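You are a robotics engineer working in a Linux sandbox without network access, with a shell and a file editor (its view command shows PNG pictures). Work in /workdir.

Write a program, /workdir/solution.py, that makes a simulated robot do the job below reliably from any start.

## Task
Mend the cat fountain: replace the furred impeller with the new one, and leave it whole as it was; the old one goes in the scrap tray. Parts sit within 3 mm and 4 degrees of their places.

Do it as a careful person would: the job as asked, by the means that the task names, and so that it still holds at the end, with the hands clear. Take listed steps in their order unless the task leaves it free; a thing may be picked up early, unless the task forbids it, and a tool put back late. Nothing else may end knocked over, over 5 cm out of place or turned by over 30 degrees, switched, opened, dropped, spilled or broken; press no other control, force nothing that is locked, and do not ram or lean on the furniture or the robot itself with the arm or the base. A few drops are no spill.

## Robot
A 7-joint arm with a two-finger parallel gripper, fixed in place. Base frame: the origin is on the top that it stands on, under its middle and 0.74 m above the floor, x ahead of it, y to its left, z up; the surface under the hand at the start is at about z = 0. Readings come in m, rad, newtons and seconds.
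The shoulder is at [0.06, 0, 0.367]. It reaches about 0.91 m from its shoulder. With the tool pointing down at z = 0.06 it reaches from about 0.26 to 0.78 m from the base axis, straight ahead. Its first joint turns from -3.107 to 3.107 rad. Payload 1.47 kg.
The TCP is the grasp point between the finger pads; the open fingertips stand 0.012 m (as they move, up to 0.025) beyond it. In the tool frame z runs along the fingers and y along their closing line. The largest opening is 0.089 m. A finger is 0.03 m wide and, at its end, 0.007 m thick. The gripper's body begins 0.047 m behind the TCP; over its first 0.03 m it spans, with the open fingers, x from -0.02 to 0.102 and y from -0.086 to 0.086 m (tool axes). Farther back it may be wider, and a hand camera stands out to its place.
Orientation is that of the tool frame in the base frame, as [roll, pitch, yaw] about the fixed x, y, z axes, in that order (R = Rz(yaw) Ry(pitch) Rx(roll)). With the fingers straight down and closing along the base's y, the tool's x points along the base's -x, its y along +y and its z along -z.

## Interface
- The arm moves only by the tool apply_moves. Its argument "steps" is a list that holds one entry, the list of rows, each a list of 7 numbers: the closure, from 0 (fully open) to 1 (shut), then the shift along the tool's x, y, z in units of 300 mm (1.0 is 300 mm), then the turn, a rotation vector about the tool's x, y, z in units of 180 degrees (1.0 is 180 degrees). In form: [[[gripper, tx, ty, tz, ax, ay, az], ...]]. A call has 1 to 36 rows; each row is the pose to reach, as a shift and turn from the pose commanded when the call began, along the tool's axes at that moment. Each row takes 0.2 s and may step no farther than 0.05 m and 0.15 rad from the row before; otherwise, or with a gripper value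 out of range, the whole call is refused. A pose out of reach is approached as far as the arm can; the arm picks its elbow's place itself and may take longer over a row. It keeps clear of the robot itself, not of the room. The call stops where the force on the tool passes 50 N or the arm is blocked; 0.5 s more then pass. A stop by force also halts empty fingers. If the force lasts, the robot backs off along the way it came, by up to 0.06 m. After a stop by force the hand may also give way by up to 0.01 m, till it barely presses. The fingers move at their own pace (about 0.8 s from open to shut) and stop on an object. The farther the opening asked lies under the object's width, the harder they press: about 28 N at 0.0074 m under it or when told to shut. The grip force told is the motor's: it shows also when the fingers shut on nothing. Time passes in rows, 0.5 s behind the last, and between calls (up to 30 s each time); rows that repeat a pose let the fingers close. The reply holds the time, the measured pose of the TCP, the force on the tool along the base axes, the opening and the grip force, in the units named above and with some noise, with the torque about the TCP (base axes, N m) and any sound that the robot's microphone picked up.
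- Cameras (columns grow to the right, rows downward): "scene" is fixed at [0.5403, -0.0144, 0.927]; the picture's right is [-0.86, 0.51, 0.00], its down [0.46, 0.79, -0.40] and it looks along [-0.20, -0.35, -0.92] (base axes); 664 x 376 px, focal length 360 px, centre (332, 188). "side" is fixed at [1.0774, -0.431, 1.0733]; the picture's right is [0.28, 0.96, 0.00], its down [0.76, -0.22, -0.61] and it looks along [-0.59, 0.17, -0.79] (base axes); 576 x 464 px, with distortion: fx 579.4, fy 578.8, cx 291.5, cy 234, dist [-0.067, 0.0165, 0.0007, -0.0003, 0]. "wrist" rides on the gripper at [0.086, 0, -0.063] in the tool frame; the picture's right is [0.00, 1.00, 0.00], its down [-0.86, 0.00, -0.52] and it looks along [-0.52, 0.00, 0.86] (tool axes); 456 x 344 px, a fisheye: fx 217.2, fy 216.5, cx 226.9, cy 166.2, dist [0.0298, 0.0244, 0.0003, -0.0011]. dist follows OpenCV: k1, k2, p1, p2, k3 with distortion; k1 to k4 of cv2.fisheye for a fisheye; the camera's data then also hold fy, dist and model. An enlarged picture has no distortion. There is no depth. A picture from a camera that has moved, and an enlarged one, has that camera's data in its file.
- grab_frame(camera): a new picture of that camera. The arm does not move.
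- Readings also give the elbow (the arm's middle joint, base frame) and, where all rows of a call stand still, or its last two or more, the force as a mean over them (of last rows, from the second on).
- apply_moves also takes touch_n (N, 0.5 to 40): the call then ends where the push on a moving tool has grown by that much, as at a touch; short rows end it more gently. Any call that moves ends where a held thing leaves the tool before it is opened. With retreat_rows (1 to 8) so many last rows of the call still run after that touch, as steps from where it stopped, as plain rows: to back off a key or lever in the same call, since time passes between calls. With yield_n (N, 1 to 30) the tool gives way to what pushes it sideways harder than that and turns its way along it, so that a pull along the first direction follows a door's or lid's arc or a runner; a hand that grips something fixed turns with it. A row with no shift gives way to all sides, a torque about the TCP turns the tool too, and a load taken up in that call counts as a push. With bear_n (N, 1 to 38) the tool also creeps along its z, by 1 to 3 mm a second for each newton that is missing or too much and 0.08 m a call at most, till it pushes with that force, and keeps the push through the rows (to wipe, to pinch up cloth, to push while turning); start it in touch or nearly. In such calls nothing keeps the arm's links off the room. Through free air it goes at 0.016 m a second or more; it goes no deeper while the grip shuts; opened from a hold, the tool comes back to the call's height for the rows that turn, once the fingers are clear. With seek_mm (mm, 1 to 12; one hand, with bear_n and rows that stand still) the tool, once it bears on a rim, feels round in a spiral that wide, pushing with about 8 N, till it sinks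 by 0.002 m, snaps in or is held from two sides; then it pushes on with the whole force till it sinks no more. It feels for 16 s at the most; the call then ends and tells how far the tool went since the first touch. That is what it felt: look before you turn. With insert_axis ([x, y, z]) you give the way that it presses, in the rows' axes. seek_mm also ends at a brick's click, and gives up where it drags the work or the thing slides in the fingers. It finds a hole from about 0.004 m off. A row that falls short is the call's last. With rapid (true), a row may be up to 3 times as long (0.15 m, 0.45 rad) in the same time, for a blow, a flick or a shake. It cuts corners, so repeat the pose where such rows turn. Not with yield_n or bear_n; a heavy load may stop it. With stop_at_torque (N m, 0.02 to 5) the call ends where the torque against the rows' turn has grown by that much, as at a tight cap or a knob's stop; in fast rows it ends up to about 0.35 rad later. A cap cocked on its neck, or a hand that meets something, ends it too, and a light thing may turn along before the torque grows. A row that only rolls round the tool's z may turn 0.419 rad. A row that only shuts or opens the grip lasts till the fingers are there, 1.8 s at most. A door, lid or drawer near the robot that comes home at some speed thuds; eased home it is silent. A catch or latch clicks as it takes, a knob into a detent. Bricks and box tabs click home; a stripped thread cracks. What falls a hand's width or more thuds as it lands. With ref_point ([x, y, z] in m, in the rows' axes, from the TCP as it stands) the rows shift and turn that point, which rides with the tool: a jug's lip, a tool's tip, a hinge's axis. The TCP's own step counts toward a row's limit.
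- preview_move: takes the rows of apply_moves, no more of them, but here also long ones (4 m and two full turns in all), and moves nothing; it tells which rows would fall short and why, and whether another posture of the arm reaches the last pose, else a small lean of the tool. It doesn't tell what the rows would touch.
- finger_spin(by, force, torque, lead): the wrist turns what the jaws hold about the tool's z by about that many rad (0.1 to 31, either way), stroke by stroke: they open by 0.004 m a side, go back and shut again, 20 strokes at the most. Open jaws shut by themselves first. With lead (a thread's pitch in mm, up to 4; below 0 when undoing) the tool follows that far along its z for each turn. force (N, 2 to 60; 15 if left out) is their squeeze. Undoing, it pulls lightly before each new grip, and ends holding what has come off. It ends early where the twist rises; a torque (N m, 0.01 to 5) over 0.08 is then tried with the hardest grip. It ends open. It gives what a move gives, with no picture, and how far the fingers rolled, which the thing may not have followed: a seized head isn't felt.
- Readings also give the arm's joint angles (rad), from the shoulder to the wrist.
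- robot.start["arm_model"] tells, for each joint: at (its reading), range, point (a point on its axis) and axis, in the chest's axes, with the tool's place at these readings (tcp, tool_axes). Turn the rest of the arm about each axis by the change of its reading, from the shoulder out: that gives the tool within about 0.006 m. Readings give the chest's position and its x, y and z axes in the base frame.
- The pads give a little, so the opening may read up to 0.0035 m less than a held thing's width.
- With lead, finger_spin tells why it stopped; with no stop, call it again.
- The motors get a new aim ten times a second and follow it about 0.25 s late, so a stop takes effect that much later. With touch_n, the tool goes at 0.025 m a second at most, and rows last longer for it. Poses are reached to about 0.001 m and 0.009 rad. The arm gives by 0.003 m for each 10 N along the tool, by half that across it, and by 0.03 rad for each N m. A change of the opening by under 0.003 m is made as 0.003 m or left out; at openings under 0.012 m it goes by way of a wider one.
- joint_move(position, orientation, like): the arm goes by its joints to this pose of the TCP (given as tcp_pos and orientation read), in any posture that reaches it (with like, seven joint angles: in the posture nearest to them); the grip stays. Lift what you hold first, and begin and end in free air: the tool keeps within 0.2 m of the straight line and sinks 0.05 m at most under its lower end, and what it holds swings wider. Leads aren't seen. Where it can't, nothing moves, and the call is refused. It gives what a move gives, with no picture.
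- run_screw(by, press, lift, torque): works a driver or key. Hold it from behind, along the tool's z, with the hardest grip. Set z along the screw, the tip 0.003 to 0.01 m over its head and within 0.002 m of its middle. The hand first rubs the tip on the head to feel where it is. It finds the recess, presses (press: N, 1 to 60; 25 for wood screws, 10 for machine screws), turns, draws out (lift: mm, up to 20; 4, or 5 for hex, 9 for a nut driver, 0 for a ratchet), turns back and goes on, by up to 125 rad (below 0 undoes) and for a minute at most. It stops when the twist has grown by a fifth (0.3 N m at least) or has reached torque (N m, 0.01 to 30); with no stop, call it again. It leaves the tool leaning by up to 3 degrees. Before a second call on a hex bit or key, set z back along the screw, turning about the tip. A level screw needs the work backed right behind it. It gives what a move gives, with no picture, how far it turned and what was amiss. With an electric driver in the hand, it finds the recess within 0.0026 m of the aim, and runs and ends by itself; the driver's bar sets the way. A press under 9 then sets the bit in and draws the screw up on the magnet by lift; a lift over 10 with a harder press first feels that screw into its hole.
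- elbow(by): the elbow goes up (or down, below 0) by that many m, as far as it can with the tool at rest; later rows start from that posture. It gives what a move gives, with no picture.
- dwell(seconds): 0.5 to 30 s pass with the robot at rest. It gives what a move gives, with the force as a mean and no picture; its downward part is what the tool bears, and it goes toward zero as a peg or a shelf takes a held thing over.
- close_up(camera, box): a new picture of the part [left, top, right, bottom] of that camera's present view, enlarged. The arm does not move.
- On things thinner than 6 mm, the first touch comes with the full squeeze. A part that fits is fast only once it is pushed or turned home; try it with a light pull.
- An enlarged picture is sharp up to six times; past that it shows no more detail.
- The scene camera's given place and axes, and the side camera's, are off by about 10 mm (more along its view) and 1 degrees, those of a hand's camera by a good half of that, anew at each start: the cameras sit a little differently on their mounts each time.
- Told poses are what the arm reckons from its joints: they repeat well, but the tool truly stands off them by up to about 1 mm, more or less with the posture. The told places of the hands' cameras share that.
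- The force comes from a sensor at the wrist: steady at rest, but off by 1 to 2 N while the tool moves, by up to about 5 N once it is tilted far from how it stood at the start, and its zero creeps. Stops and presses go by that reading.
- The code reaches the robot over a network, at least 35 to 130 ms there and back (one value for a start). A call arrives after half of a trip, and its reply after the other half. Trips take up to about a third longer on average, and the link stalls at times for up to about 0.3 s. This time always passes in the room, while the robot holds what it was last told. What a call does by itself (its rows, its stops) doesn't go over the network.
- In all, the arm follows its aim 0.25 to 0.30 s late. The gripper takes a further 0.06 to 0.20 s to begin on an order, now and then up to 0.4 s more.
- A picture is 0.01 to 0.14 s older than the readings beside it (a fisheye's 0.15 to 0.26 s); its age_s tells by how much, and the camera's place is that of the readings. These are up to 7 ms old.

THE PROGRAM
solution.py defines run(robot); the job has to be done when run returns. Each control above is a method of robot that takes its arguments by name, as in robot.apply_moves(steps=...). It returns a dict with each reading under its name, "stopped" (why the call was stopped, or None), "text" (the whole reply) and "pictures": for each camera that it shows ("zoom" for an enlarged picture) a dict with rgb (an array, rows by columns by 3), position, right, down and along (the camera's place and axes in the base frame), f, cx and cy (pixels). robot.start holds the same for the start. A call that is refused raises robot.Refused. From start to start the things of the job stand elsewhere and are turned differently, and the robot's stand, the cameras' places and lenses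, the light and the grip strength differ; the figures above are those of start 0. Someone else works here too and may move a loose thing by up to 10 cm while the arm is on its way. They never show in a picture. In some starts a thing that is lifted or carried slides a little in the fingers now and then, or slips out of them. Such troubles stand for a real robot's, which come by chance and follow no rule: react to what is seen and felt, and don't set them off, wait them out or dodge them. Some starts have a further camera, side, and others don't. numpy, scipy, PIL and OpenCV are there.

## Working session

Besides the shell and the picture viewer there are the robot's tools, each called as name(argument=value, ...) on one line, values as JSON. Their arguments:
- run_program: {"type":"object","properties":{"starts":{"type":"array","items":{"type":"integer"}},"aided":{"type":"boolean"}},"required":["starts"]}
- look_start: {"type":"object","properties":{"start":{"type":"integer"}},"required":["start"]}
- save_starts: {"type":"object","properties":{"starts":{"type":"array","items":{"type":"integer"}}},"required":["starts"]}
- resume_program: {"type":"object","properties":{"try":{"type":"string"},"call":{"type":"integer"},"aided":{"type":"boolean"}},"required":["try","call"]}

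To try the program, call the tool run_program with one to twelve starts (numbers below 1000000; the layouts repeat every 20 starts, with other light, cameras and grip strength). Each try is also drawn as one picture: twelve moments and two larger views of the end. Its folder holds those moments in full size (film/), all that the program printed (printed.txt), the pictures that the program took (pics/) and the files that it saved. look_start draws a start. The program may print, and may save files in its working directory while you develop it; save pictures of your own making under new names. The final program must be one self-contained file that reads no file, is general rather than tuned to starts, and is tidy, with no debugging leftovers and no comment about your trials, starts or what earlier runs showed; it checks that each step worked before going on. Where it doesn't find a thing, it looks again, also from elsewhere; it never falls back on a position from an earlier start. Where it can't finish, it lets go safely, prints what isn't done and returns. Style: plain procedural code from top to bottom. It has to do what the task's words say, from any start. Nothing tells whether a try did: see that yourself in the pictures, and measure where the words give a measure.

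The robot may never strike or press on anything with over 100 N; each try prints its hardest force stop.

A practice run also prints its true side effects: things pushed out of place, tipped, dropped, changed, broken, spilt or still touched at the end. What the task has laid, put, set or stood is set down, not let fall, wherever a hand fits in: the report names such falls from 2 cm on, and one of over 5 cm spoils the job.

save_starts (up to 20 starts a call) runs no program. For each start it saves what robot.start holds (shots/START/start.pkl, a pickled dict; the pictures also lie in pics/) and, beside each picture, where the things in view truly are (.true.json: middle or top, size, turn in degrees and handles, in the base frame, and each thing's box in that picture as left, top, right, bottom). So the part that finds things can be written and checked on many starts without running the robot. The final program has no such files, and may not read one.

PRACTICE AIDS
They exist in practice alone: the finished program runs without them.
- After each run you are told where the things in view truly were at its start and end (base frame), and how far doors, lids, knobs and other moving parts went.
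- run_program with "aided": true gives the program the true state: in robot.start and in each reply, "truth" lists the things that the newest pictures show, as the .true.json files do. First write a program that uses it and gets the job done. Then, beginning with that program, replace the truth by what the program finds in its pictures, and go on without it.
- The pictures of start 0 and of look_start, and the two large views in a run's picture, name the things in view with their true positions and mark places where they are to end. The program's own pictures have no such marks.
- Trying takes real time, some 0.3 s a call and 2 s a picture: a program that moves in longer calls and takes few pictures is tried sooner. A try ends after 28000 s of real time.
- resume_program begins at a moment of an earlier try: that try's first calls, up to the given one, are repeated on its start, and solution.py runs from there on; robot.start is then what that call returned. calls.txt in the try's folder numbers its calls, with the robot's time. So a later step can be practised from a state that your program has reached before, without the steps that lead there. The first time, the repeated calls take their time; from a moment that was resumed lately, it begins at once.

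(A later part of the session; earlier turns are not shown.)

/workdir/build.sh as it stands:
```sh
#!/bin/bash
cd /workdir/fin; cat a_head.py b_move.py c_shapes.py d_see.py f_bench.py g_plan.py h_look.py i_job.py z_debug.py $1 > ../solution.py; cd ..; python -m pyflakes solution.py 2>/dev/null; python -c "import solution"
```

```bash
cd /workdir && cat fin/i_job.py fin/z_debug.py fin/zz_drop.py
```

```text
# ---------------------------------------------------------------- handling

def top_near(place):
    """Height of the highest thing that a part at a place has to be lifted off or lowered onto."""
    tops = [corners_of(name, pose)[:, 2].max() for name, pose in where.items()
            if apart(pose[0], place) < PARTS[name]['radius'] + 0.02]
    return max(tops + [BASIN_HEIGHT if apart(place, where['pump'][0]) < BASIN_RADIUS + 0.03 else 0.0])


def over(p, R, place, local):
    """A place straight over p at which some points of the tool clear what stands at a place."""
    return p + UP * max(top_near(place) + 0.012 - (p + local @ R.T)[:, 2].min(), 0.0)


def holding():
    return arm['held'] and arm['reply']['grip_width'] > arm['width'] + 0.004


def let_go():
    """Open the fingers and lift them clear."""
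    name = arm['held']
    where[name], arm['held'] = held_pose(), None
    set_fingers(PARTS[name]['width'] + 0.016)
    back = arm['p'] - 0.03 * arm['R'][:, 2]
    move(back, rest=0)
    move(over(back, arm['R'], where[name][0], hand_points(arm['width'])), rest=2)


def approach(name, goal):
    """Bring the open fingers around a part. Gives the pose that it is to end in, and the goal it can go to."""
    width = PARTS[name]['width'] + 0.02
    for _ in range(4):
        choice = plan(name, goal)
        if goal != 'bench' and (not choice or (goal == 'seat' and tilt(-choice[0][1]) > 0.35 and not world['regripped'])):
            goal, choice = 'bench', plan(name, 'bench')
        if not choice:
            raise Stuck(f'there is no way to move the {name}')
        (grasp, end), before = choice, where[name]
        p, R = tool_for(before, grasp)
        travel(over(p - 0.03 * R[:, 2], R, before[0], hand_points(width)), R, width)
        shift = confirm(name)
        turn = before[1].T @ where[name][1]
        if shift < 0.006 and tilt(turn) < 0.1 and (abs(heading(turn)) < 0.1 or 'ribs' not in PARTS[name]):
            break
    waist = np.array([0, 0, PARTS[name].get('waist', 0.0)])
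    p = p + where[name][0] + where[name][1] @ waist - before[0] - before[1] @ waist
    if not (move(p - 0.03 * R[:, 2], R, touch_n=4, rest=0) and move(p - 0.002 * R[:, 2], R, touch_n=4, rest=0)):
        shift_up(0.05)
        raise Again(name)
    settle(p, R)
    return (end[0], end[1] if goal == 'seat' else end[1] @ rot_z(heading(turn))), goal


def pick_up(name):
    """Grip the part between the fingers and lift it clear."""
    part, place = PARTS[name], where[name][0]
    try:
        if confirm(name) > 0.005:
            raise Again(name)
    except Again:
        move(over(arm['p'] + 0.03 * UP, arm['R'], place, hand_points(arm['width'])), touch_n=5)
        raise
    set_fingers(part['width'] - 0.012)
    p, R = measured()
    foot, turn = where.pop(name)
    waist = R.T @ (foot + turn[:, 2] * part.get('waist', 0.0) - p)
    arm.update(held=name, grasp=(R.T @ (foot - p) - [0, waist[1], 0], R.T @ turn))
    if not holding() or abs(arm['reply']['grip_width'] - part['width']) > 0.005:
        let_go()
        raise Again(name)
    if name in seated:
        world['yaw'].setdefault(name, heading(turn))
        seated.remove(name)
        for _ in range(8 if name == 'cover' else 0):
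            if not shift_up(0.001, rest=2) or heard('pop'):
                break
    if not move(over(arm['p'] + 0.015 * UP, R, place, carried(arm['width'])), touch_n=8) and holding():
        move(p, step=0.01, touch_n=8)
        let_go()
        raise Again(name)


def check_grasp(view):
    """See how the part sits between the fingers now."""
    name, (p, R), guess = arm['held'], measured(), held_pose()
    best = (guess, 0.45)
    for pitch, slide, _ in block((0.0, -0.2, 0.2, -0.4, 0.4), (0.0, 0.007, 0.014), [0]):
        turn = rot(R[:, 1] * pitch)
        seed = p + turn @ (guess[0] - p) - slide * UP, turn @ guess[1]
        best = max(best, refit(name, [view], seed, [0.001, 0.001, 0.003, 0.02, 0.1, 0.1], R), key=lambda result: result[1])
        if best[1] > 0.58:
            break
    pose, support = best  #DEBUG
    note('in hand', name, 'sup %.2f' % support, 'slid', (R.T @ (middle_of(name, pose) - middle_of(name, guess)) * 1000).round(1), np.degrees(R.T @ Rotation.from_matrix(pose[1] @ guess[1].T).as_rotvec()).round(1), off(name, pose))  #DEBUG
    arm['grasp'] = R.T @ (best[0][0] - p), R.T @ best[0][1]


def height_over(p):
    return measured()[0][2] - p[2]


def lower(p):
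    """Go down till the part touches, which it should at p. False if it meets nothing."""
    return not ((height_over(p) < 0.006 or move(p + 0.005 * UP, touch_n=4, rest=0))
                and move(p - 0.015 * UP, touch_n=2.5, step=0.0012))


def ease_in(p):
    """Get the part past a rim that it has met on its way down to p: by a firmer push, or by feeling for the way."""
    for _ in range(4):
        if height_over(p) < 0.002 or not holding():
            break
        note('PUSH from %.4f' % height_over(p))  #DEBUG
        if not shift_up(-0.005, touch_n=7, step=0.0012):
            break
        lower(p)
    if height_over(p) > 0.004 and holding():
        note('SEEK from %.4f' % height_over(p))  #DEBUG
        press(6, seek_mm=3)
    ease_off()


def press(newtons, **options):
    follow([(arm['p'], arm['R'])] * 5, bear_n=newtons, insert_axis=(-arm['R'][2]).tolist(), **options)
    arm['p'], arm['R'] = measured()


def ease_off():
    """Back off till the hand hardly pushes."""
    for _ in range(8):
        push = force()
        if np.linalg.norm(push) < 2.5:
            break
        move(arm['p'] + push * [0.0001, 0.0001, 0.0003], rest=2)


def snap_home():
    """Press the cover on, harder and harder, till it snaps."""
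    for newtons in (8, 14, 20, 26, 32, 38):
        press(newtons)
        if heard('snap'):
            ease_off()
            return True
    ease_off()
    return False


def put_down(end, goal):
    """Carry the held part over its place, lower it till it rests there, and let go."""
    name = arm['held']
    base = {'bench': None, 'tray': 'tray', 'seat': 'pump' if name == 'cover' else seated[-1]}[goal]
    in_sight = base and name not in DISCS
    p, R = tool_for(end, arm['grasp'])
    travel(over(p + 0.012 * UP, R, end[0], carried(arm['width'])) + 0.01 * UP, R)
    for attempt in range(2):
        if not holding():
            break
        view = look(np.vstack([surroundings(name, held_pose()), surroundings(base, where[base]) if base else end[0]]))
        check_grasp(view)
        if in_sight:
            offset = end[0] - where[base][0]
            confirm(base, view)
            end = seat_of(name) if goal == 'seat' else where[base][0] + offset, end[1]
        p, R = tool_for(end, arm['grasp'])
        hover = over(p + 0.012 * UP, R, end[0], carried(arm['width']))
        settle(hover, R)
        touched = lower(p)
        if touched and goal == 'seat':
            ease_in(p)
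        note('SET', name, goal, '%.4f' % height_over(p))  #DEBUG
        down = touched and height_over(p) < (0.004 if goal == 'seat' else 0.006 + 0.014 * attempt)
        if down and holding() and ((name, goal) != ('cover', 'seat') or snap_home()):
            let_go()
            where[name] = where[name][0] * FLAT + end[0][2] * UP, end[1]
            if goal == 'seat':
                seated.append(name)
            return
        move(hover, step=0.01, rest=2, touch_n=10)
    world['avoid'].append((end[0], 0.02))
    raise Again(base or name)


def put_aside():
    """Set the held part down wherever there is room for it, upright unless it is held lying."""
    name, R = arm['held'], held_pose()[1]
    _, end = best_end(name, arm['grasp'], R if tilt(R) > 0.8 else np.eye(3), bench_spots(name))
    if end is None:
        raise Stuck(f'there is no room for the {name}')
    put_down(end, 'bench')


def arrived(name, goal):
    foot, R = where[name]
    if goal == 'seat':
        return name in seated
    if goal == 'tray':
        across = (middle_of(name, where[name]) - where['tray'][0]) @ where['tray'][1]
        return np.all(np.abs(across) < [*(TRAY_INSIDE - 0.004), 0.024])
    piled = any(abs(where[other][0][2] + PARTS[other]['height'] - foot[2]) < 0.003 for other in on_axis(foot))
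    return tilt(R) < 0.1 and apart(foot, where['pump'][0]) > BASIN_RADIUS and (foot[2] < 0.004 or piled)


def recover(name, trouble):
    """After a mishap: empty the hand, and find again the part and whatever else was not where it should be."""
    if holding():
        put_aside()
    if arm['held']:
        where[name], arm['held'] = held_pose(), None
    if trouble not in PARTS:
        untwist(bearing(where['pump'][0]))
    if trouble in PARTS and trouble != name:
        search(trouble)
    else:
        search(name)


def bring(name, goal):
    """Take a part to the bench, the tray or its seat, and see that it is there."""
    trouble, world['regripped'] = None, False
    for _ in range(12):
        try:
            if trouble:
                recover(name, trouble)
                trouble = None
            if arrived(name, goal):
                return
            if twisted():
                untwist(bearing(where['pump'][0]))
            end, next_goal = approach(name, goal)
            pick_up(name)
            if not holding():
                raise Again(name)
            put_down(end, next_goal)
            world['regripped'] = True
            confirm(name)
        except Again as mishap:
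            trouble = name if arm['held'] and not holding() else str(mishap)
            note('AGAIN', name, goal, trouble)  #DEBUG
    raise Stuck(f'the {name} does not get to the {goal}')


def empty_hand():
    """Put down what the hand still holds: on a free place, or else on whatever is under it."""
    try:
        if holding():
            put_aside()
    except (Stuck, Again):
        if holding():
            shift_up(-arm['p'][2], touch_n=3)
            let_go()


def run(robot):
    arm.update(robot=robot, reply=robot.start, width=OPENING, held=None)
    arm['p'], arm['R'] = measured()
    world.update(yaw={}, avoid=[])
    where.clear()
    steps = [*((name, 'bench') for name in STACK[::-1]), ('old impeller', 'tray'),
             *((name, 'seat') for name in ('new impeller', *STACK))]
    try:
        views = survey()
        map_bench(views)
        search('tray', views)
        search('new impeller', views)
        map_bench(views)
        for name in ('dish', 'filter'):    # the spout must leave room for these
            world['avoid'] += [(foot, PARTS[name]['radius']) for foot in bench_spots(name)[0][:1]]
        while steps:
            bring(*steps[0])
            note('DONE', *steps[0], off(steps[0][0], where[steps[0][0]]))  #DEBUG
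            world['avoid'].clear()
            world['yaw']['new impeller'] = world['yaw'].get('old impeller')
            steps.pop(0)
    except (Stuck, Again) as reason:
        print(f'Stopped: {reason}. Not done:', ', '.join(f'{name} to the {goal}' for name, goal in steps))
        empty_hand()
    rise()
    finish()  #DEBUG


def dbg(*a):
    with open('log.txt','a') as f: print(*a,file=f)


def note(*a):
    dbg('[%.1f #%d]' % (arm['reply']['t'], DBG['shots'] - 1), *a)


def log(r):
    extra = [l for l in r['text'].split('\n') if l.split(':')[0] not in ('t','tcp_pos','orientation','ft_force','wrist_torque','grip_width','finger_force','joint angles','elbow','chest position','chest axes','mean force') and not l.startswith(('joints allow','stopped in'))]
    dbg('   .', r['t'], r['tcp_pos'], 'F', r.get('mean force', r['ft_force']), 'w', r['grip_width'], r['finger_force'], 'q', np.round(r['joint angles'], 1).tolist(), (r['stopped'] or '')[:60], *extra)


TRUE_NAMES = {'flower spout': 'spout', 'drinking dish': 'dish', 'carbon filter': 'filter', 'filter carrier': 'carrier', 'pump cover': 'cover', 'furred impeller': 'old impeller', 'new impeller': 'new impeller', 'fountain basin': 'basin'}
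TRUTH = {}
DBG = dict(shots=0, seen=[])


def store(r, key):
    import pickle
    DBG['seen'] = []
    for t in (arm['robot'].start.get('truth', []) if not TRUTH else []) + r.get('truth', []):
        TRUTH[TRUE_NAMES.get(t['name'], t['name'])] = t; DBG['seen'].append(TRUE_NAMES.get(t['name'], t['name']))
    pic = dict(r['pictures'][key]); pic['rgb'] = cv2.imencode('.png', pic['rgb'])[1]
    with open('shots.pkl', 'ab') as f:
        pickle.dump(dict(tag=key, pic=pic, truth=dict(TRUTH), seen=DBG['seen'], tool=measured(), w=arm['reply']['grip_width'], t=arm['reply']['t'], held=arm.get('held'), where=dict(where), mount=world['mount'].copy()), f)
    DBG['shots'] += 1


def off(name, pose):
    key = {'pump': 'basin', 'tray': 'scrap tray'}.get(name, name)
    if key not in TRUTH: return ''
    t = TRUTH[key]; c = middle_of(name, pose) - t['centre']
    if name == 'pump': c[2] = pose[0][2]
    fold = PARTS[name].get('ribs', PARTS[name]['fold'])
    y = np.degrees(wrap(heading(pose[1]) - np.radians(t['yaw'] + 18 * (name == 'spout')), 2 * np.pi / max(fold, 1))) if fold else 0
    return 'ERR%s [%.1f %.1f %.1f] yaw %.0f tilt %.0f/%s' % ('' if key in DBG['seen'] else '?', *(c * 1000), y, np.degrees(tilt(pose[1])), t.get('tilt'))


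def finish():
    import pickle
    pickle.dump(dict(world), open('world.pkl', 'wb'))
    L = open('log.txt').read()
    print('t %.0f' % arm['reply']['t'], {k: L.count(k) for k in ('AGAIN', 'PUSH', 'SEEK', 'left the tool', 'search', 'REFUSED') if k in L})


_follow = follow
FAULT = {}


def follow(poses, **options):
    """Debug: let one part fall from the hand on the way."""
    if not FAULT:
        rng = np.random.default_rng(int(arm['robot'].start['pictures']['wrist']['rgb'][::9, ::9].sum()))
        FAULT.update(rng=rng, todo=[(n, rng.uniform(0.05, 0.9)) for n in rng.choice(DROP, NDROP, replace=False)])
        note('FAULTS', FAULT['todo'])
    for k, (n, share) in enumerate(FAULT['todo']):
        if arm['held'] == n and not options and len(poses) > 3 and apart(poses[-1][0], arm['p']) > 0.08:
            FAULT['todo'].pop(k)
            _follow(poses[:max(1, int(share * len(poses)))])
            w = arm['width']; set_fingers(PARTS[n]['width'] + 0.008); _follow([(arm['p'], arm['R'])] * 2); set_fingers(w)
            note('DROPPED', n, arm['p'].round(3))
            return False
    return _follow(poses, **options)
```

```bash
cd /workdir && ./build.sh && cat lg.sh && ls
```

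```text
#!/bin/bash
# usage: lg.sh START [pattern]
d=$(ls -d /workdir/runs/*_start$1 | tail -1); grep -v '^   \.' $d/log.txt | grep -E "${2:-.}" | sed 's/  */ /g' | cut -c1-${W:-170}
G.json
a.png
ba.py
build.sh
data.py
e.py
ed.py
fin
info.txt
lg.sh
lib0.py
maps.pkl
mont.py
mounts.pkl
mounts2.pkl
moves.py
o_cover.txt
o_newimpeller.txt
o_pump.txt
o_spout.txt
ortho.py
pics
rep.sh
runs
sh.py
shots
solution.py
src
start0
surv.pkl
sv.py
sv2.py
t1.py
t_hand.py
t_leaf.py
t_leaf2.py
t_map.py
t_mod.py
t_plan.py
t_sup.py
t_world.py
truth.py
v1.png
v2.png
vis.py
```

run_program(starts=[100,101,106,108,110,111,112,113,114,115], aided=true)

```text
start 100: the program ran to its end; ended at 761 s after 346 calls; force stops 0; side effects: none; picture: runs/018_start100/film.png
truly, at the start (base frame, m): fountain basin middle [0.496, -0.318, 0.036], turned 74.0 degrees; new impeller middle [0.636, -0.213, 0.014], turned 44.0 degrees; drinking dish middle [0.496, -0.318, 0.079], turned 74.0 degrees; flower spout middle [0.496, -0.318, 0.108], turned 74.0 degrees; scrap tray inside top [0.226, -0.113, 0.004], turned -45.0 degrees; jade cutting middle [0.41, -0.043, 0.094], turned -27.0 degrees; scrap tray middle [0.226, -0.113, 0.011], turned 135.0 degrees; cat fountain leaflet middle [0.297, -0.47, 0.133], turned 132.0 degrees
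truly, at the end (base frame, m): fountain basin middle [0.49, -0.316, 0.036], turned 73.0 degrees; new impeller middle [0.491, -0.316, 0.028], turned 13.0 degrees; drinking dish middle [0.49, -0.315, 0.079], turned 72.0 degrees; flower spout middle [0.49, -0.316, 0.108], turned 73.0 degrees; furred impeller middle [0.225, -0.112, 0.018], turned 14.0 degrees; scrap tray inside top [0.226, -0.113, 0.004], turned -45.0 degrees; cat fountain leaflet middle [0.297, -0.47, 0.133], turned 132.0 degrees
t 761 {'PUSH': 2, 'SEEK': 2, 'search': 2}

start 101: the program ran to its end; ended at 502 s after 337 calls; force stops 0; side effects: none; picture: runs/018_start101/film.png
truly, at the start (base frame, m): fountain basin middle [0.462, -0.353, 0.036], turned 130.0 degrees; new impeller middle [0.581, -0.535, 0.014], turned 120.0 degrees; drinking dish middle [0.462, -0.353, 0.079], turned 130.0 degrees; flower spout middle [0.462, -0.353, 0.108], turned 130.0 degrees; scrap tray inside top [0.191, -0.219, 0.004], turned -45.0 degrees; jade cutting middle [0.375, -0.149, 0.094], turned -27.0 degrees; cat fountain leaflet middle [0.187, -0.553, 0.133], turned 133.0 degrees; scrap tray middle [0.191, -0.219, 0.011], turned 135.0 degrees
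truly, at the end (base frame, m): fountain basin middle [0.46, -0.354, 0.036], turned 130.0 degrees; new impeller middle [0.461, -0.354, 0.028], turned -171.0 degrees; drinking dish middle [0.46, -0.354, 0.079], turned 130.0 degrees; flower spout middle [0.461, -0.355, 0.108], turned 131.0 degrees; furred impeller middle [0.191, -0.218, 0.018], turned 45.0 degrees; scrap tray inside top [0.191, -0.219, 0.004], turned -45.0 degrees; jade cutting middle [0.375, -0.149, 0.094], turned -27.0 degrees
t 502 {'PUSH': 2, 'SEEK': 1, 'search': 2}

start 106: the program ran to its end; ended at 508 s after 336 calls; force stops 0; side effects: none; picture: runs/018_start106/film.png
truly, at the start (base frame, m): fountain basin middle [0.443, -0.317, 0.036], turned 147.0 degrees; new impeller middle [0.613, -0.142, 0.014], turned 110.0 degrees; drinking dish middle [0.443, -0.317, 0.079], turned 147.0 degrees; flower spout middle [0.443, -0.317, 0.108], turned 147.0 degrees; scrap tray inside top [0.191, -0.078, 0.004], turned -45.0 degrees; cat fountain leaflet middle [0.267, -0.481, 0.133], turned 133.0 degrees
truly, at the end (base frame, m): fountain basin middle [0.442, -0.317, 0.036], turned 147.0 degrees; new impeller middle [0.442, -0.317, 0.028], turned 147.0 degrees; drinking dish middle [0.443, -0.317, 0.079], turned 148.0 degrees; flower spout middle [0.443, -0.318, 0.108], turned 147.0 degrees; furred impeller middle [0.199, -0.086, 0.018], turned 135.0 degrees; scrap tray inside top [0.191, -0.078, 0.004], turned -45.0 degrees; cat fountain leaflet middle [0.267, -0.481, 0.133], turned 133.0 degrees
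t 508 {'PUSH': 2, 'search': 2}

start 108: the program ran to its end; ended at 58 s after 34 calls; force stops 0; side effects: none; picture: runs/018_start108/film.png
truly, at the start (base frame, m): fountain basin middle [0.121, -0.569, 0.036], turned 70.0 degrees; new impeller middle [0.333, -0.626, 0.014], turned -17.0 degrees; drinking dish middle [0.121, -0.569, 0.079], turned 70.0 degrees; flower spout middle [0.121, -0.569, 0.108], turned 70.0 degrees; scrap tray inside top [0.08, -0.19, 0.004], turned -90.0 degrees; cat fountain leaflet middle [-0.141, -0.5, 0.133], turned 80.0 degrees; jade cutting middle [0.26, -0.27, 0.094], turned -73.0 degrees; scrap tray middle [0.08, -0.19, 0.011], turned 90.0 degrees
truly, at the end (base frame, m): fountain basin middle [0.121, -0.569, 0.036], turned 70.0 degrees; new impeller middle [0.333, -0.626, 0.014], turned -17.0 degrees; drinking dish middle [0.121, -0.569, 0.079], turned 70.0 degrees; flower spout middle [0.121, -0.569, 0.108], turned 70.0 degrees; scrap tray inside top [0.08, -0.19, 0.004], turned -90.0 degrees; jade cutting middle [0.26, -0.27, 0.094], turned -73.0 degrees; scrap tray middle [0.08, -0.19, 0.011], turned 90.0 degrees; cat fountain leaflet middle [-0.141, -0.5, 0.133], turned 80.0 degrees
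Stopped: the arm did not get through. Not done: spout to the bench, dish to the bench, filter to the bench, carrier to the bench, cover to the bench, old impeller to the tray, new impeller to the seat, cover to the seat, carrier to the seat, filter to the seat, dish to the seat, spout to the seat
t 58 {}

start 110: the program ran to its end; ended at 85 s after 43 calls; force stops 0; side effects: none; picture: runs/018_start110/film.png
truly, at the start (base frame, m): fountain basin middle [0.588, -0.251, 0.036], turned 114.0 degrees; new impeller middle [0.691, -0.357, 0.014], turned -129.0 degrees; drinking dish middle [0.588, -0.251, 0.079], turned 114.0 degrees; flower spout middle [0.588, -0.251, 0.108], turned 114.0 degrees; scrap tray inside top [0.297, -0.113, 0.004], turned -45.0 degrees; jade cutting middle [0.481, -0.043, 0.094], turned -27.0 degrees; scrap tray middle [0.297, -0.113, 0.011], turned 135.0 degrees
truly, at the end (base frame, m): fountain basin middle [0.588, -0.251, 0.036], turned 114.0 degrees; new impeller middle [0.691, -0.357, 0.014], turned -129.0 degrees; drinking dish middle [0.588, -0.251, 0.079], turned 114.0 degrees; flower spout middle [0.588, -0.251, 0.108], turned 114.0 degrees; scrap tray inside top [0.297, -0.113, 0.004], turned -45.0 degrees; cat fountain leaflet middle [0.439, -0.454, 0.133], turned 132.0 degrees; jade cutting middle [0.481, -0.043, 0.094], turned -27.0 degrees
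Stopped: the arm did not get through. Not done: spout to the bench, dish to the bench, filter to the bench, carrier to the bench, cover to the bench, old impeller to the tray, new impeller to the seat, cover to the seat, carrier to the seat, filter to the seat, dish to the seat, spout to the seat
t 85 {'search': 1}

start 111: the program ran to its end; ended at 538 s after 327 calls; force stops 0; side effects: none; picture: runs/018_start111/film.png
truly, at the start (base frame, m): fountain basin middle [0.408, -0.346, 0.036], turned 120.0 degrees; new impeller middle [0.651, -0.251, 0.014], turned -162.0 degrees; drinking dish middle [0.408, -0.346, 0.079], turned 120.0 degrees; flower spout middle [0.408, -0.346, 0.108], turned 120.0 degrees; scrap tray inside top [0.191, -0.148, 0.004], turned -45.0 degrees; cat fountain leaflet middle [0.167, -0.482, 0.133], turned 131.0 degrees; cedar ring middle [0.021, -0.262, 0.008], turned -136.0 degrees; scrap tray middle [0.191, -0.148, 0.011], turned 135.0 degrees
truly, at the end (base frame, m): fountain basin middle [0.409, -0.347, 0.036], turned 120.0 degrees; new impeller middle [0.41, -0.347, 0.028], turned -61.0 degrees; drinking dish middle [0.41, -0.346, 0.079], turned 119.0 degrees; flower spout middle [0.41, -0.346, 0.108], turned 119.0 degrees; furred impeller middle [0.19, -0.148, 0.018], turned -12.0 degrees; scrap tray inside top [0.191, -0.148, 0.004], turned -45.0 degrees; cat fountain leaflet middle [0.167, -0.482, 0.133], turned 131.0 degrees; jade cutting middle [0.375, -0.078, 0.094], turned -27.0 degrees
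t 538 {'PUSH': 2, 'SEEK': 1, 'search': 2}

start 112: the program ran to its end; ended at 484 s after 290 calls; force stops 0; side effects: none; picture: runs/018_start112/film.png
truly, at the start (base frame, m): fountain basin middle [0.325, -0.539, 0.036], turned 166.0 degrees; new impeller middle [0.49, -0.592, 0.014], turned -176.0 degrees; drinking dish middle [0.325, -0.539, 0.079], turned 166.0 degrees; flower spout middle [0.325, -0.539, 0.108], turned 166.0 degrees; scrap tray inside top [0.085, -0.325, 0.004], turned -45.0 degrees; jade cutting middle [0.269, -0.255, 0.094], turned -27.0 degrees; scrap tray middle [0.085, -0.325, 0.011], turned 135.0 degrees
truly, at the end (base frame, m): fountain basin middle [0.323, -0.54, 0.036], turned 166.0 degrees; new impeller middle [0.33, -0.586, 0.02], turned -91.0 degrees; filter carrier middle [0.145, -0.48, 0.037], turned 157.0 degrees; carbon filter middle [0.146, -0.481, 0.011], turned 157.0 degrees; drinking dish middle [0.546, -0.479, 0.013], turned -173.0 degrees; flower spout middle [0.266, -0.681, 0.016], turned 142.0 degrees; pump cover middle [0.205, -0.619, 0.045], turned -128.0 degrees; furred impeller middle [0.086, -0.326, 0.018], turned 106.0 degrees; scrap tray inside top [0.085, -0.325, 0.004], turned -45.0 degrees; cat fountain leaflet middle [0.05, -0.695, 0.133], turned 130.0 degrees
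Stopped: the new impeller was not found. Not done: new impeller to the seat, cover to the seat, carrier to the seat, filter to the seat, dish to the seat, spout to the seat
t 484 {'AGAIN': 1, 'PUSH': 1, 'SEEK': 1, 'left the tool': 1, 'search': 14}

start 113: the program ran to its end; ended at 476 s after 328 calls; force stops 0; side effects: none; picture: runs/018_start113/film.png
truly, at the start (base frame, m): fountain basin middle [0.582, -0.283, 0.036], turned -171.0 degrees; new impeller middle [0.545, -0.465, 0.014], turned -35.0 degrees; drinking dish middle [0.582, -0.283, 0.079], turned -171.0 degrees; flower spout middle [0.582, -0.283, 0.108], turned -171.0 degrees; scrap tray inside top [0.262, -0.148, 0.004], turned -45.0 degrees; jade cutting middle [0.445, -0.078, 0.094], turned -27.0 degrees; scrap tray middle [0.262, -0.148, 0.011], turned 135.0 degrees; cat fountain leaflet middle [0.275, -0.525, 0.133], turned 135.0 degrees
truly, at the end (base frame, m): fountain basin middle [0.584, -0.285, 0.036], turned -172.0 degrees; new impeller middle [0.584, -0.285, 0.028], turned 67.0 degrees; drinking dish middle [0.585, -0.285, 0.079], turned -171.0 degrees; flower spout middle [0.585, -0.285, 0.108], turned -170.0 degrees; furred impeller middle [0.261, -0.149, 0.018], turned -75.0 degrees; scrap tray inside top [0.262, -0.148, 0.004], turned -45.0 degrees; jade cutting middle [0.445, -0.078, 0.094], turned -27.0 degrees
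t 476 {'PUSH': 2, 'SEEK': 2, 'search': 2}

start 114: the program ran to its end; ended at 552 s after 323 calls; force stops 0; side effects: none; picture: runs/018_start114/film.png
truly, at the start (base frame, m): fountain basin middle [0.343, 0.352, 0.036], turned 111.0 degrees; new impeller middle [0.156, 0.472, 0.014], turned -159.0 degrees; drinking dish middle [0.343, 0.352, 0.079], turned 111.0 degrees; flower spout middle [0.343, 0.352, 0.108], turned 111.0 degrees; scrap tray inside top [0.18, 0.66, 0.004], turned -90.0 degrees
truly, at the end (base frame, m): fountain basin middle [0.344, 0.352, 0.036], turned 110.0 degrees; new impeller middle [0.345, 0.352, 0.028], turned -128.0 degrees; drinking dish middle [0.345, 0.352, 0.079], turned 111.0 degrees; flower spout middle [0.345, 0.352, 0.108], turned 111.0 degrees; furred impeller middle [0.181, 0.66, 0.018], turned 61.0 degrees; scrap tray inside top [0.18, 0.66, 0.004], turned -90.0 degrees; jade cutting middle [0.36, 0.58, 0.094], turned -73.0 degrees
t 552 {'PUSH': 1, 'SEEK': 1, 'search': 2}

start 115: the program ran to its end; ended at 582 s after 337 calls; force stops 0; side effects: none; picture: runs/018_start115/film.png
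truly, at the start (base frame, m): fountain basin middle [0.527, -0.262, 0.036], turned 122.0 degrees; new impeller middle [0.362, -0.289, 0.014], turned 109.0 degrees; drinking dish middle [0.527, -0.262, 0.079], turned 122.0 degrees; flower spout middle [0.527, -0.262, 0.108], turned 122.0 degrees; scrap tray inside top [0.191, -0.148, 0.004], turned -45.0 degrees; jade cutting middle [0.375, -0.078, 0.094], turned -27.0 degrees; scrap tray middle [0.191, -0.148, 0.011], turned 135.0 degrees
truly, at the end (base frame, m): fountain basin middle [0.527, -0.262, 0.036], turned 122.0 degrees; new impeller middle [0.526, -0.261, 0.028], turned 121.0 degrees; drinking dish middle [0.527, -0.262, 0.079], turned 122.0 degrees; flower spout middle [0.527, -0.262, 0.108], turned 122.0 degrees; furred impeller middle [0.19, -0.149, 0.018], turned -166.0 degrees; scrap tray inside top [0.191, -0.148, 0.004], turned -45.0 degrees; jade cutting middle [0.375, -0.078, 0.094], turned -27.0 degrees
t 582 {'AGAIN': 1, 'PUSH': 3, 'SEEK': 1, 'left the tool': 1, 'search': 3}
```

```bash
cd /workdir && for s in 108 110; do echo == $s; ./lg.sh $s; tail -8 runs/018_start$s/log.txt | cut -c1-260; done; echo == 112; ./lg.sh 112 | sed -n '/DONE old/,$p'
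```

```text
== 108
[6.8 #0] fountain [ 0.124 -0.561 0.064] sup 0.72
[43.2 #10] CALIB [ 2.9 -0.2 -17.2 -3.7 3.6 -10.9] sup 0.77 ERR [1.1 0.0 0.2] yaw 0 tilt 0/0
[43.2 #10] travel level 0.169 short 0.000
[50.3 #11] travel level 0.169 short 0.000
[43.2 #10] CALIB [  2.9  -0.2 -17.2  -3.7   3.6 -10.9] sup 0.77 ERR [1.1 0.0 0.2] yaw 0 tilt 0/0
[43.2 #10] travel level 0.169 short 0.000
   . 50.3 [0.097, -0.2976, 0.1694] F [0.0, 0.07, -0.31] w 0.0888 0.0 q [0.1, -1.0, -1.5, 2.5, -1.0, 1.4, 1.5] 
[50.3 #11] travel level 0.169 short 0.000
   . 52.9 [0.0962, -0.2977, 0.169] F [-0.4, 0.1, 0.3] w 0.0888 0.0 q [0.1, -1.2, -1.5, 2.5, -1.1, 1.5, 0.5] stopped in row 10: the arm was blocked; the commanded pose i the forearm leant on something, up to 15 N stops so far: 1
   . 54.6 [0.0962, -0.2973, 0.1889] F [-0.4, 0.1, 0.2] w 0.0888 0.1 q [0.1, -1.2, -1.4, 2.5, -1.0, 1.6, 0.5]  the forearm leant on something, up to 17 N stops so far: 1
   . 56.0 [0.0957, -0.2971, 0.2895] F [-0.1, 0.0, 0.1] w 0.0888 0.0 q [0.1, -1.2, -1.1, 2.4, -0.8, 1.7, 0.5]  stops so far: 1
   . 57.8 [0.0962, -0.2975, 0.4101] F [-0.4, 0.1, -0.2] w 0.0888 0.0 q [0.1, -1.1, -0.9, 2.1, -0.6, 2.0, 0.5]  stops so far: 1
== 110
[14.6 #0] fountain [0.331 0.016 0.066] sup 0.08
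[14.6 #0] fountain [-0.146 -0.389 0.066] sup 0.10
[14.6 #0] fountain [ 0.584 -0.251 0.066] sup 0.54
[51.4 #10] CALIB [-2.8 0.8 -3.2 4.4 8.4 -7. ] sup 0.53 ERR [-0.1 -1.2 -0.1] yaw 0 tilt 1/0
[51.4 #10] travel level 0.169 short 0.185
[58.7 #11] travel level 0.169 short 0.044
[62.1 #12] search tray [ 0.308 -0.117 0.011] best 0.77 ERR [0.8 -0.3 4.0] yaw -0 tilt 0/0
[62.1 #12] travel level 0.144 short 0.071
[70.6 #13] travel level 0.244 short 0.022
   . 70.6 [0.5936, -0.2788, 0.1144] F [-0.19, -0.19, -0.16] w 0.0888 0.1 q [-0.3, 0.6, -0.2, 1.9, 0.3, 0.3, 0.5] 
[70.6 #13] travel level 0.244 short 0.022
   . 72.4 [0.593, -0.2786, 0.2447] F [-0.6, -0.6, -0.3] w 0.0888 0.0 q [-0.2, 0.4, -0.3, 1.9, 0.2, 0.6, 0.6] 
   . 75.3 [0.594, -0.2783, 0.2447] F [-0.2, -0.7, 0.0] w 0.0888 0.0 q [-0.4, 0.4, -0.1, 1.9, 0.0, 0.6, -0.7] 
   . 80.3 [0.5944, -0.2784, 0.1448] F [-0.2, -0.3, 0.7] w 0.0888 0.0 q [-0.4, 0.5, -0.1, 2.0, 0.1, 0.4, -0.7] stopped in row 5: the force on the tool changed by as much a
   . 81.9 [0.5941, -0.2783, 0.165] F [-0.2, -0.2, -0.1] w 0.0888 0.1 q [-0.4, 0.5, -0.1, 2.0, 0.0, 0.4, -0.7] 
   . 83.4 [0.5936, -0.2781, 0.2652] F [0.0, 0.0, -0.4] w 0.0888 0.0 q [-0.4, 0.3, -0.1, 1.9, 0.0, 0.7, -0.7] 
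   . 85.4 [0.5473, -0.2536, 0.4101] F [-0.2, -0.2, -0.3] w 0.0888 0.1 q [-0.4, 0.0, -0.1, 1.9, -0.0, 1.0, -0.7] 
== 112
[279.2 #39] DONE old impeller tray ERR [-1.0 2.4 -0.5] yaw 3 tilt 0/0
[279.2 #39] plan new impeller seat cost 1.72 lean 0.20 [ 0.321 -0.538 0.014] tilt 0.0
[279.2 #39] travel level 0.127 short 0.010
[287.4 #40] confirm new impeller sup 0.86 moved [-0.5 -0.2 -0. ] ERR [-2.5 -0.5 4.6] yaw 1 tilt 1/0
[291.4 #41] confirm new impeller sup 0.93 moved [-0.3 -0.8 -0. ] ERR [-2.9 -1.3 4.6] yaw 1 tilt 0/0
[294.5 #41] travel level 0.133 short 0.009
[299.7 #42] in hand new impeller sup 0.86 slid [-0.3 0.3 -0.7] [0.2 2.3 0.5] ERR [-0.4 -0.3 6.2] yaw 1 tilt 2/1
[299.7 #42] confirm pump sup 0.79 moved [ 0.1 -1.8 0. ] ERR [-2.0 0.3 0.0] yaw 0 tilt 1/0
[304.5 #42] PUSH from 0.0196
[306.2 #42] SEEK from 0.0196
[313.0 #42] SET new impeller seat 0.0237
[315.9 #42] AGAIN new impeller seat new impeller
[315.9 #42] travel level 0.127 short 0.001
[319.9 #43] travel level 0.210 short 0.000
[323.3 #44] travel level 0.240 short 0.010
[327.7 #45] travel level 0.338 short 0.000
[331.1 #46] search new impeller [ 0.266 -0.295 0.098] best 0.16 ERR [-76.6 278.6 101.8] yaw 8 tilt 71/180
[331.1 #46] travel level 0.321 short 0.010
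[340.4 #47] travel level 0.210 short 0.009
[343.9 #48] search new impeller [ 0.271 -0.32 0.11 ] best 0.28 ERR [-63.2 280.6 82.7] yaw -18 tilt 46/180
[343.9 #48] travel level 0.114 short 0.006
[349.4 #49] travel level 0.114 short 0.000
[352.7 #50] search new impeller [ 0.326 -0.59 0.014] best 0.46 ERR [-3.8 0.8 -3.4] yaw -16 tilt 16/180
[352.7 #50] travel level 0.127 short 0.001
[358.4 #51] travel level 0.126 short 0.000
[361.7 #52] search new impeller [ 0.321 -0.54 0.026] best 0.46 ERR [-3.8 0.8 -3.4] yaw -16 tilt 16/180
[382.4 #58] travel level 0.127 short 0.000
[386.2 #59] travel level 0.126 short 0.000
[389.6 #60] search new impeller [ 0.196 -0.63 0.026] best 0.19 ERR [-145.2 -43.2 -7.7] yaw 0 tilt 101/180
[389.6 #60] travel level 0.144 short 0.000
[397.8 #61] travel level 0.114 short 0.000
[401.2 #62] search new impeller [ 0.326 -0.585 0.014] best 0.47 ERR [-3.3 -1.2 1.5] yaw -13 tilt 16/180
[401.2 #62] travel level 0.126 short 0.001
[406.9 #63] travel level 0.126 short 0.000
[410.3 #64] search new impeller [ 0.321 -0.54 0.026] best 0.47 ERR [-3.3 -1.2 1.5] yaw -13 tilt 16/180
[410.3 #64] travel level 0.137 short 0.000
[417.4 #65] travel level 0.150 short 0.000
[420.8 #66] search new impeller [ 0.206 -0.62 0.05 ] best 0.47 ERR [-3.3 -1.2 1.5] yaw -13 tilt 16/180
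[440.5 #72] travel level 0.114 short 0.000
[444.7 #73] travel level 0.114 short 0.000
[448.1 #74] search new impeller [ 0.326 -0.59 0.014] best 0.47 ERR [-3.6 -1.1 1.0] yaw 2 tilt 17/180
[448.1 #74] travel level 0.127 short 0.000
[453.9 #75] travel level 0.126 short 0.000
[457.3 #76] search new impeller [ 0.196 -0.63 0.026] best 0.47 ERR [-3.6 -1.1 1.0] yaw 2 tilt 17/180
[457.3 #76] travel level 0.146 short 0.000
[464.7 #77] travel level 0.126 short 0.000
[468.1 #78] search new impeller [ 0.321 -0.54 0.026] best 0.47 ERR [-3.6 -1.1 1.0] yaw 2 tilt 17/180
[468.1 #78] travel level 0.137 short 0.000
[474.9 #79] travel level 0.150 short 0.000
[478.2 #80] search new impeller [ 0.206 -0.625 0.05 ] best 0.47 ERR [-3.6 -1.1 1.0] yaw 2 tilt 17/180
```

```bash
cd /workdir && grep '^   \.' runs/018_start108/log.txt | cut -c1-150 | head -30; ./lg.sh 112 | head -40; cat t_world.py
```

```text
   . 1.0 [0.016, -0.3729, 0.4099] F [0.0, 0.0, 0.0] w 0.0888 0.0 q [-1.8, -0.4, 0.1, 2.2, 0.0, 1.3, 1.4] 
   . 2.1 [0.0159, -0.373, 0.4098] F [0.03, 0.03, -0.02] w 0.0888 0.0 q [-1.8, -0.4, 0.1, 2.2, 0.0, 1.3, 1.4] 
   . 3.5 [0.016, -0.373, 0.4098] F [0.0, -0.2, 0.1] w 0.0888 0.1 q [-1.7, -0.4, 0.0, 2.2, 0.0, 1.3, 1.0] 
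   . 6.8 [0.1253, -0.3948, 0.4102] F [0.2, 0.02, 0.08] w 0.0888 0.0 q [-1.4, -0.5, -0.0, 2.4, -0.0, 1.0, 0.0] 
   . 11.3 [0.1241, -0.5613, 0.2984] F [-0.06, 0.0, -0.06] w 0.0888 0.0 q [-1.3, 0.3, -0.2, 1.7, 0.1, 1.1, -2.2] 
   . 13.4 [0.1241, -0.561, 0.1781] F [-0.17, -0.11, -0.19] w 0.0888 0.1 q [-1.3, 0.5, -0.2, 1.8, 0.1, 0.8, -2.2] 
   . 16.9 [0.124, -0.5611, 0.1786] F [0.0, -0.07, 0.16] w 0.0888 0.0 q [-1.1, 0.5, -0.4, 1.8, 0.3, 0.9, -0.9] 
   . 20.5 [0.1241, -0.5609, 0.1784] F [0.05, -0.02, 0.08] w 0.0888 0.1 q [-0.9, 0.6, -0.7, 1.8, 0.5, 0.9, 0.4] 
   . 24.1 [0.1241, -0.5613, 0.1783] F [0.09, -0.09, 0.19] w 0.0888 0.0 q [-0.7, 0.7, -0.9, 1.8, 0.7, 1.0, 1.7] 
   . 25.6 [0.1236, -0.5608, 0.2789] F [0.0, 0.2, 0.3] w 0.0888 0.0 q [-0.6, 0.6, -1.0, 1.7, 0.5, 1.2, 1.7] 
   . 27.5 [0.1221, -0.5463, 0.41] F [-0.1, -0.1, 0.1] w 0.0888 0.1 q [-0.6, 0.4, -1.1, 1.5, 0.4, 1.5, 1.8] 
   . 31.5 [-0.027, -0.564, 0.41] F [0.03, -0.03, 0.21] w 0.0888 0.0 q [-0.7, 0.0, -1.0, 1.9, 0.0, 0.8, -0.0] 
   . 33.6 [0.1252, -0.5663, 0.4101] F [0.29, 0.18, 0.28] w 0.0888 0.2 q [-0.6, -0.0, -0.9, 2.0, -0.0, 0.7, 0.0] 
   . 35.8 [0.272, -0.5291, 0.4105] F [0.31, 0.19, 0.28] w 0.0888 0.0 q [-0.4, 0.0, -0.8, 1.9, 0.0, 0.8, -0.0] 
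   . 38.5 [0.2424, -0.2815, 0.4103] F [-0.16, 0.62, 0.21] w 0.0888 0.1 q [-0.5, -0.7, -0.4, 2.4, -0.3, 1.2, 0.3] 
   . 41.0 [0.0894, -0.2579, 0.4107] F [-0.67, 0.39, 0.04] w 0.0888 0.0 q [-0.4, -1.2, -0.6, 2.5, -0.6, 1.7, 0.7] 
   . 43.2 [-0.0557, -0.3151, 0.4101] F [-0.52, -0.05, 0.18] w 0.0888 0.1 q [-0.4, -1.3, -0.8, 2.3, -1.0, 1.8, 0.9] 
   . 50.3 [0.097, -0.2976, 0.1694] F [0.0, 0.07, -0.31] w 0.0888 0.0 q [0.1, -1.0, -1.5, 2.5, -1.0, 1.4, 1.5] 
   . 52.9 [0.0962, -0.2977, 0.169] F [-0.4, 0.1, 0.3] w 0.0888 0.0 q [0.1, -1.2, -1.5, 2.5, -1.1, 1.5, 0.5] stopped in row 10: the arm was blocked; th
   . 54.6 [0.0962, -0.2973, 0.1889] F [-0.4, 0.1, 0.2] w 0.0888 0.1 q [0.1, -1.2, -1.4, 2.5, -1.0, 1.6, 0.5]  the forearm leant on something, up to 17
   . 56.0 [0.0957, -0.2971, 0.2895] F [-0.1, 0.0, 0.1] w 0.0888 0.0 q [0.1, -1.2, -1.1, 2.4, -0.8, 1.7, 0.5]  stops so far: 1
   . 57.8 [0.0962, -0.2975, 0.4101] F [-0.4, 0.1, -0.2] w 0.0888 0.0 q [0.1, -1.1, -0.9, 2.1, -0.6, 2.0, 0.5]  stops so far: 1
[7.6 #0] fountain [ 0.317 -0.527 0.064] sup 0.73
[44.2 #10] CALIB [ 2. -2.3 -11.8 6.4 -5.2 1. ] sup 0.81 ERR [-1.7 0.4 0.0] yaw -0 tilt 0/0
[44.2 #10] travel level 0.169 short 0.000
[51.5 #11] travel level 0.169 short 0.000
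[54.9 #12] search tray [ 0.088 -0.329 0.011] best 0.92 ERR [-1.2 0.1 1.5] yaw -0 tilt 0/0
[54.9 #12] travel level 0.179 short 0.000
[60.6 #13] travel level 0.144 short 0.000
[65.0 #14] search new impeller [ 0.488 -0.594 0.014] best 0.75 ERR [-2.1 -0.3 4.6] yaw 0 tilt 1/0
[82.5 #14] plan spout bench cost 2.30 lean 0.00 [ 0.263 -0.679 0. ] tilt 0.0
[82.5 #14] travel level 0.155 short 0.005
[86.5 #15] confirm spout sup 0.95 moved [-0.7 0.5 -0. ] ERR [-2.3 0.9 -0.5] yaw -0 tilt 0/0
[90.6 #16] confirm spout sup 0.97 moved [0. 0.3 0. ] ERR [-2.2 1.0 -0.5] yaw -0 tilt 1/0
[94.0 #16] travel level 0.166 short 0.000
[103.7 #17] in hand spout sup 0.95 slid [ 0.1 1.6 -0.1] [ 0. -0.5 -0.3] ERR [-2.4 1.5 -0.3] yaw 0 tilt 1/0
[110.6 #17] SET spout bench -0.0000
[113.8 #18] confirm spout sup 0.95 moved [ 0. -0.3 0. ] ERR [-2.2 1.7 -0.5] yaw 0 tilt 1/0
[113.8 #18] DONE spout bench ERR [-2.2 1.8 -0.5] yaw 0 tilt 0/0
[113.8 #18] plan dish bench cost 1.19 lean 0.00 [ 0.543 -0.479 0. ] tilt 0.0
[113.8 #18] travel level 0.144 short 0.000
[118.7 #19] confirm dish sup 0.98 moved [ 0.3 -0.9 -0.1] ERR [-2.0 0.3 -0.1] yaw -0 tilt 0/0
[118.7 #19] riser sup 0.96 [ 0.3 -0.2 0. ] ERR [-1.8 0.1 -0.5] yaw 0 tilt 0/0
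[124.0 #20] confirm dish sup 0.99 moved [-0.1 0.1 -0.1] ERR [-2.1 0.3 -0.1] yaw -0 tilt 0/0
[124.0 #20] riser sup 0.91 [ 0.3 -0.3 0. ] ERR [-1.8 0.1 -0.5] yaw 0 tilt 0/0
[128.7 #20] travel level 0.168 short 0.010
[137.3 #21] in hand dish sup 0.94 slid [-0.6 0.5 -0.2] [-0.1 -0.2 0. ] ERR [-2.4 -0.4 -0.0] yaw -0 tilt 0/0
[141.7 #21] SET dish bench -0.0001
[146.6 #22] confirm dish sup 0.98 moved [-0.1 0.1 -0.1] ERR [-2.1 0.1 -0.1] yaw -0 tilt 0/0
[146.6 #22] DONE dish bench ERR [-2.1 0.2 0.0] yaw -0 tilt 0/0
[146.6 #22] plan filter bench cost 0.49 lean 0.00 [ 0.143 -0.479 0. ] tilt 0.0
[146.6 #22] travel level 0.146 short 0.010
[151.6 #23] confirm filter sup 0.93 moved [-0.4 0.6 -0. ] ERR [-2.5 1.0 -0.0] yaw -0 tilt 0/0
[151.6 #23] riser sup 0.74 [ 0.1 -0.1 0. ] ERR [-2.4 0.9 -0.5] yaw 0 tilt 0/0
[157.7 #24] confirm filter sup 0.87 moved [ 0.2 -0.1 -0.1] ERR [-2.3 0.9 -0.1] yaw -0 tilt 0/0
[157.7 #24] riser sup 0.77 [0. 0.1 0. ] ERR [-2.3 1.0 -0.5] yaw 0 tilt 0/0
[162.6 #24] travel level 0.167 short 0.001
[171.1 #25] in hand filter sup 0.95 slid [-0.2 1.4 0.7] [-0. -0.3 0.1] ERR [-2.5 1.6 -0.3] yaw -0 tilt 0/0
[175.4 #25] SET filter bench -0.0003
[179.0 #26] confirm filter sup 0.96 moved [ 0.1 -0.1 -0.1] ERR [-2.3 1.5 -0.1] yaw -0 tilt 0/0
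[179.0 #26] DONE filter bench ERR [-2.3 1.5 0.0] yaw -0 tilt 0/0
[179.0 #26] plan carrier bench cost 1.71 lean 0.00 [ 0.144 -0.48 0.022] tilt 0.0
import os,sys; os.environ['VIS']='a_head c_shapes d_see f_bench'
from sv import *
ims=[]
for st in sys.argv[1:]:
    d=sorted(glob.glob(f'/workdir/runs/*_start{st}'))[-1]; S=load(d+'/shots.pkl'); world.update(pickle.load(open(d+'/world.pkl','rb')))
    s=[s for s in S if 'tray' in s['where'] and 'new impeller' in s['where']][0]; setup(s); ims.append(map_pic(s,2))
mont(ims,'v1.png',5,270,sys.argv[1:])
```

```bash
cd /workdir && python t_world.py 108 110 112; cat sh.py
```

```text
# usage: sh.py START size idx[:name] ...
import sys,glob
from vis import *
d=sorted(glob.glob(f'/workdir/runs/*_start{sys.argv[1]}'))[-1]; S=load(d+'/shots.pkl'); ims=[]; size=int(sys.argv[2])
for a in sys.argv[3:]:
    k,*n=a.split(':'); s=S[int(k)]; world['mount']=s['mount']
    if n:
        nx=S[min(int(k)+1,len(S)-1)]; where.clear(); where.update(s['where']); ims.append(overlay(V(s),n[0],nx['where'].get(n[0]) or s['where'][n[0]],size=size))
    else: ims.append(bgr(s))
mont(ims,'v1.png',max(1400//size,1) if all(i.shape[0]==i.shape[1] for i in ims) else max(1050//size,1),size,sys.argv[3:])Traceback (most recent call last):
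  File "/workdir/t_world.py", line 6, in <module>
    s=[s for s in S if 'tray' in s['where'] and 'new impeller' in s['where']][0]; setup(s); ims.append(map_pic(s,2))
      ~~~~~~~~~~~~~~~~~~~~~~~~~~~~~~~~~~~~~~~~~~~~~~~~~~~~~~~~~~~~~~~~~~~~~~~^^^
IndexError: list index out of range
```

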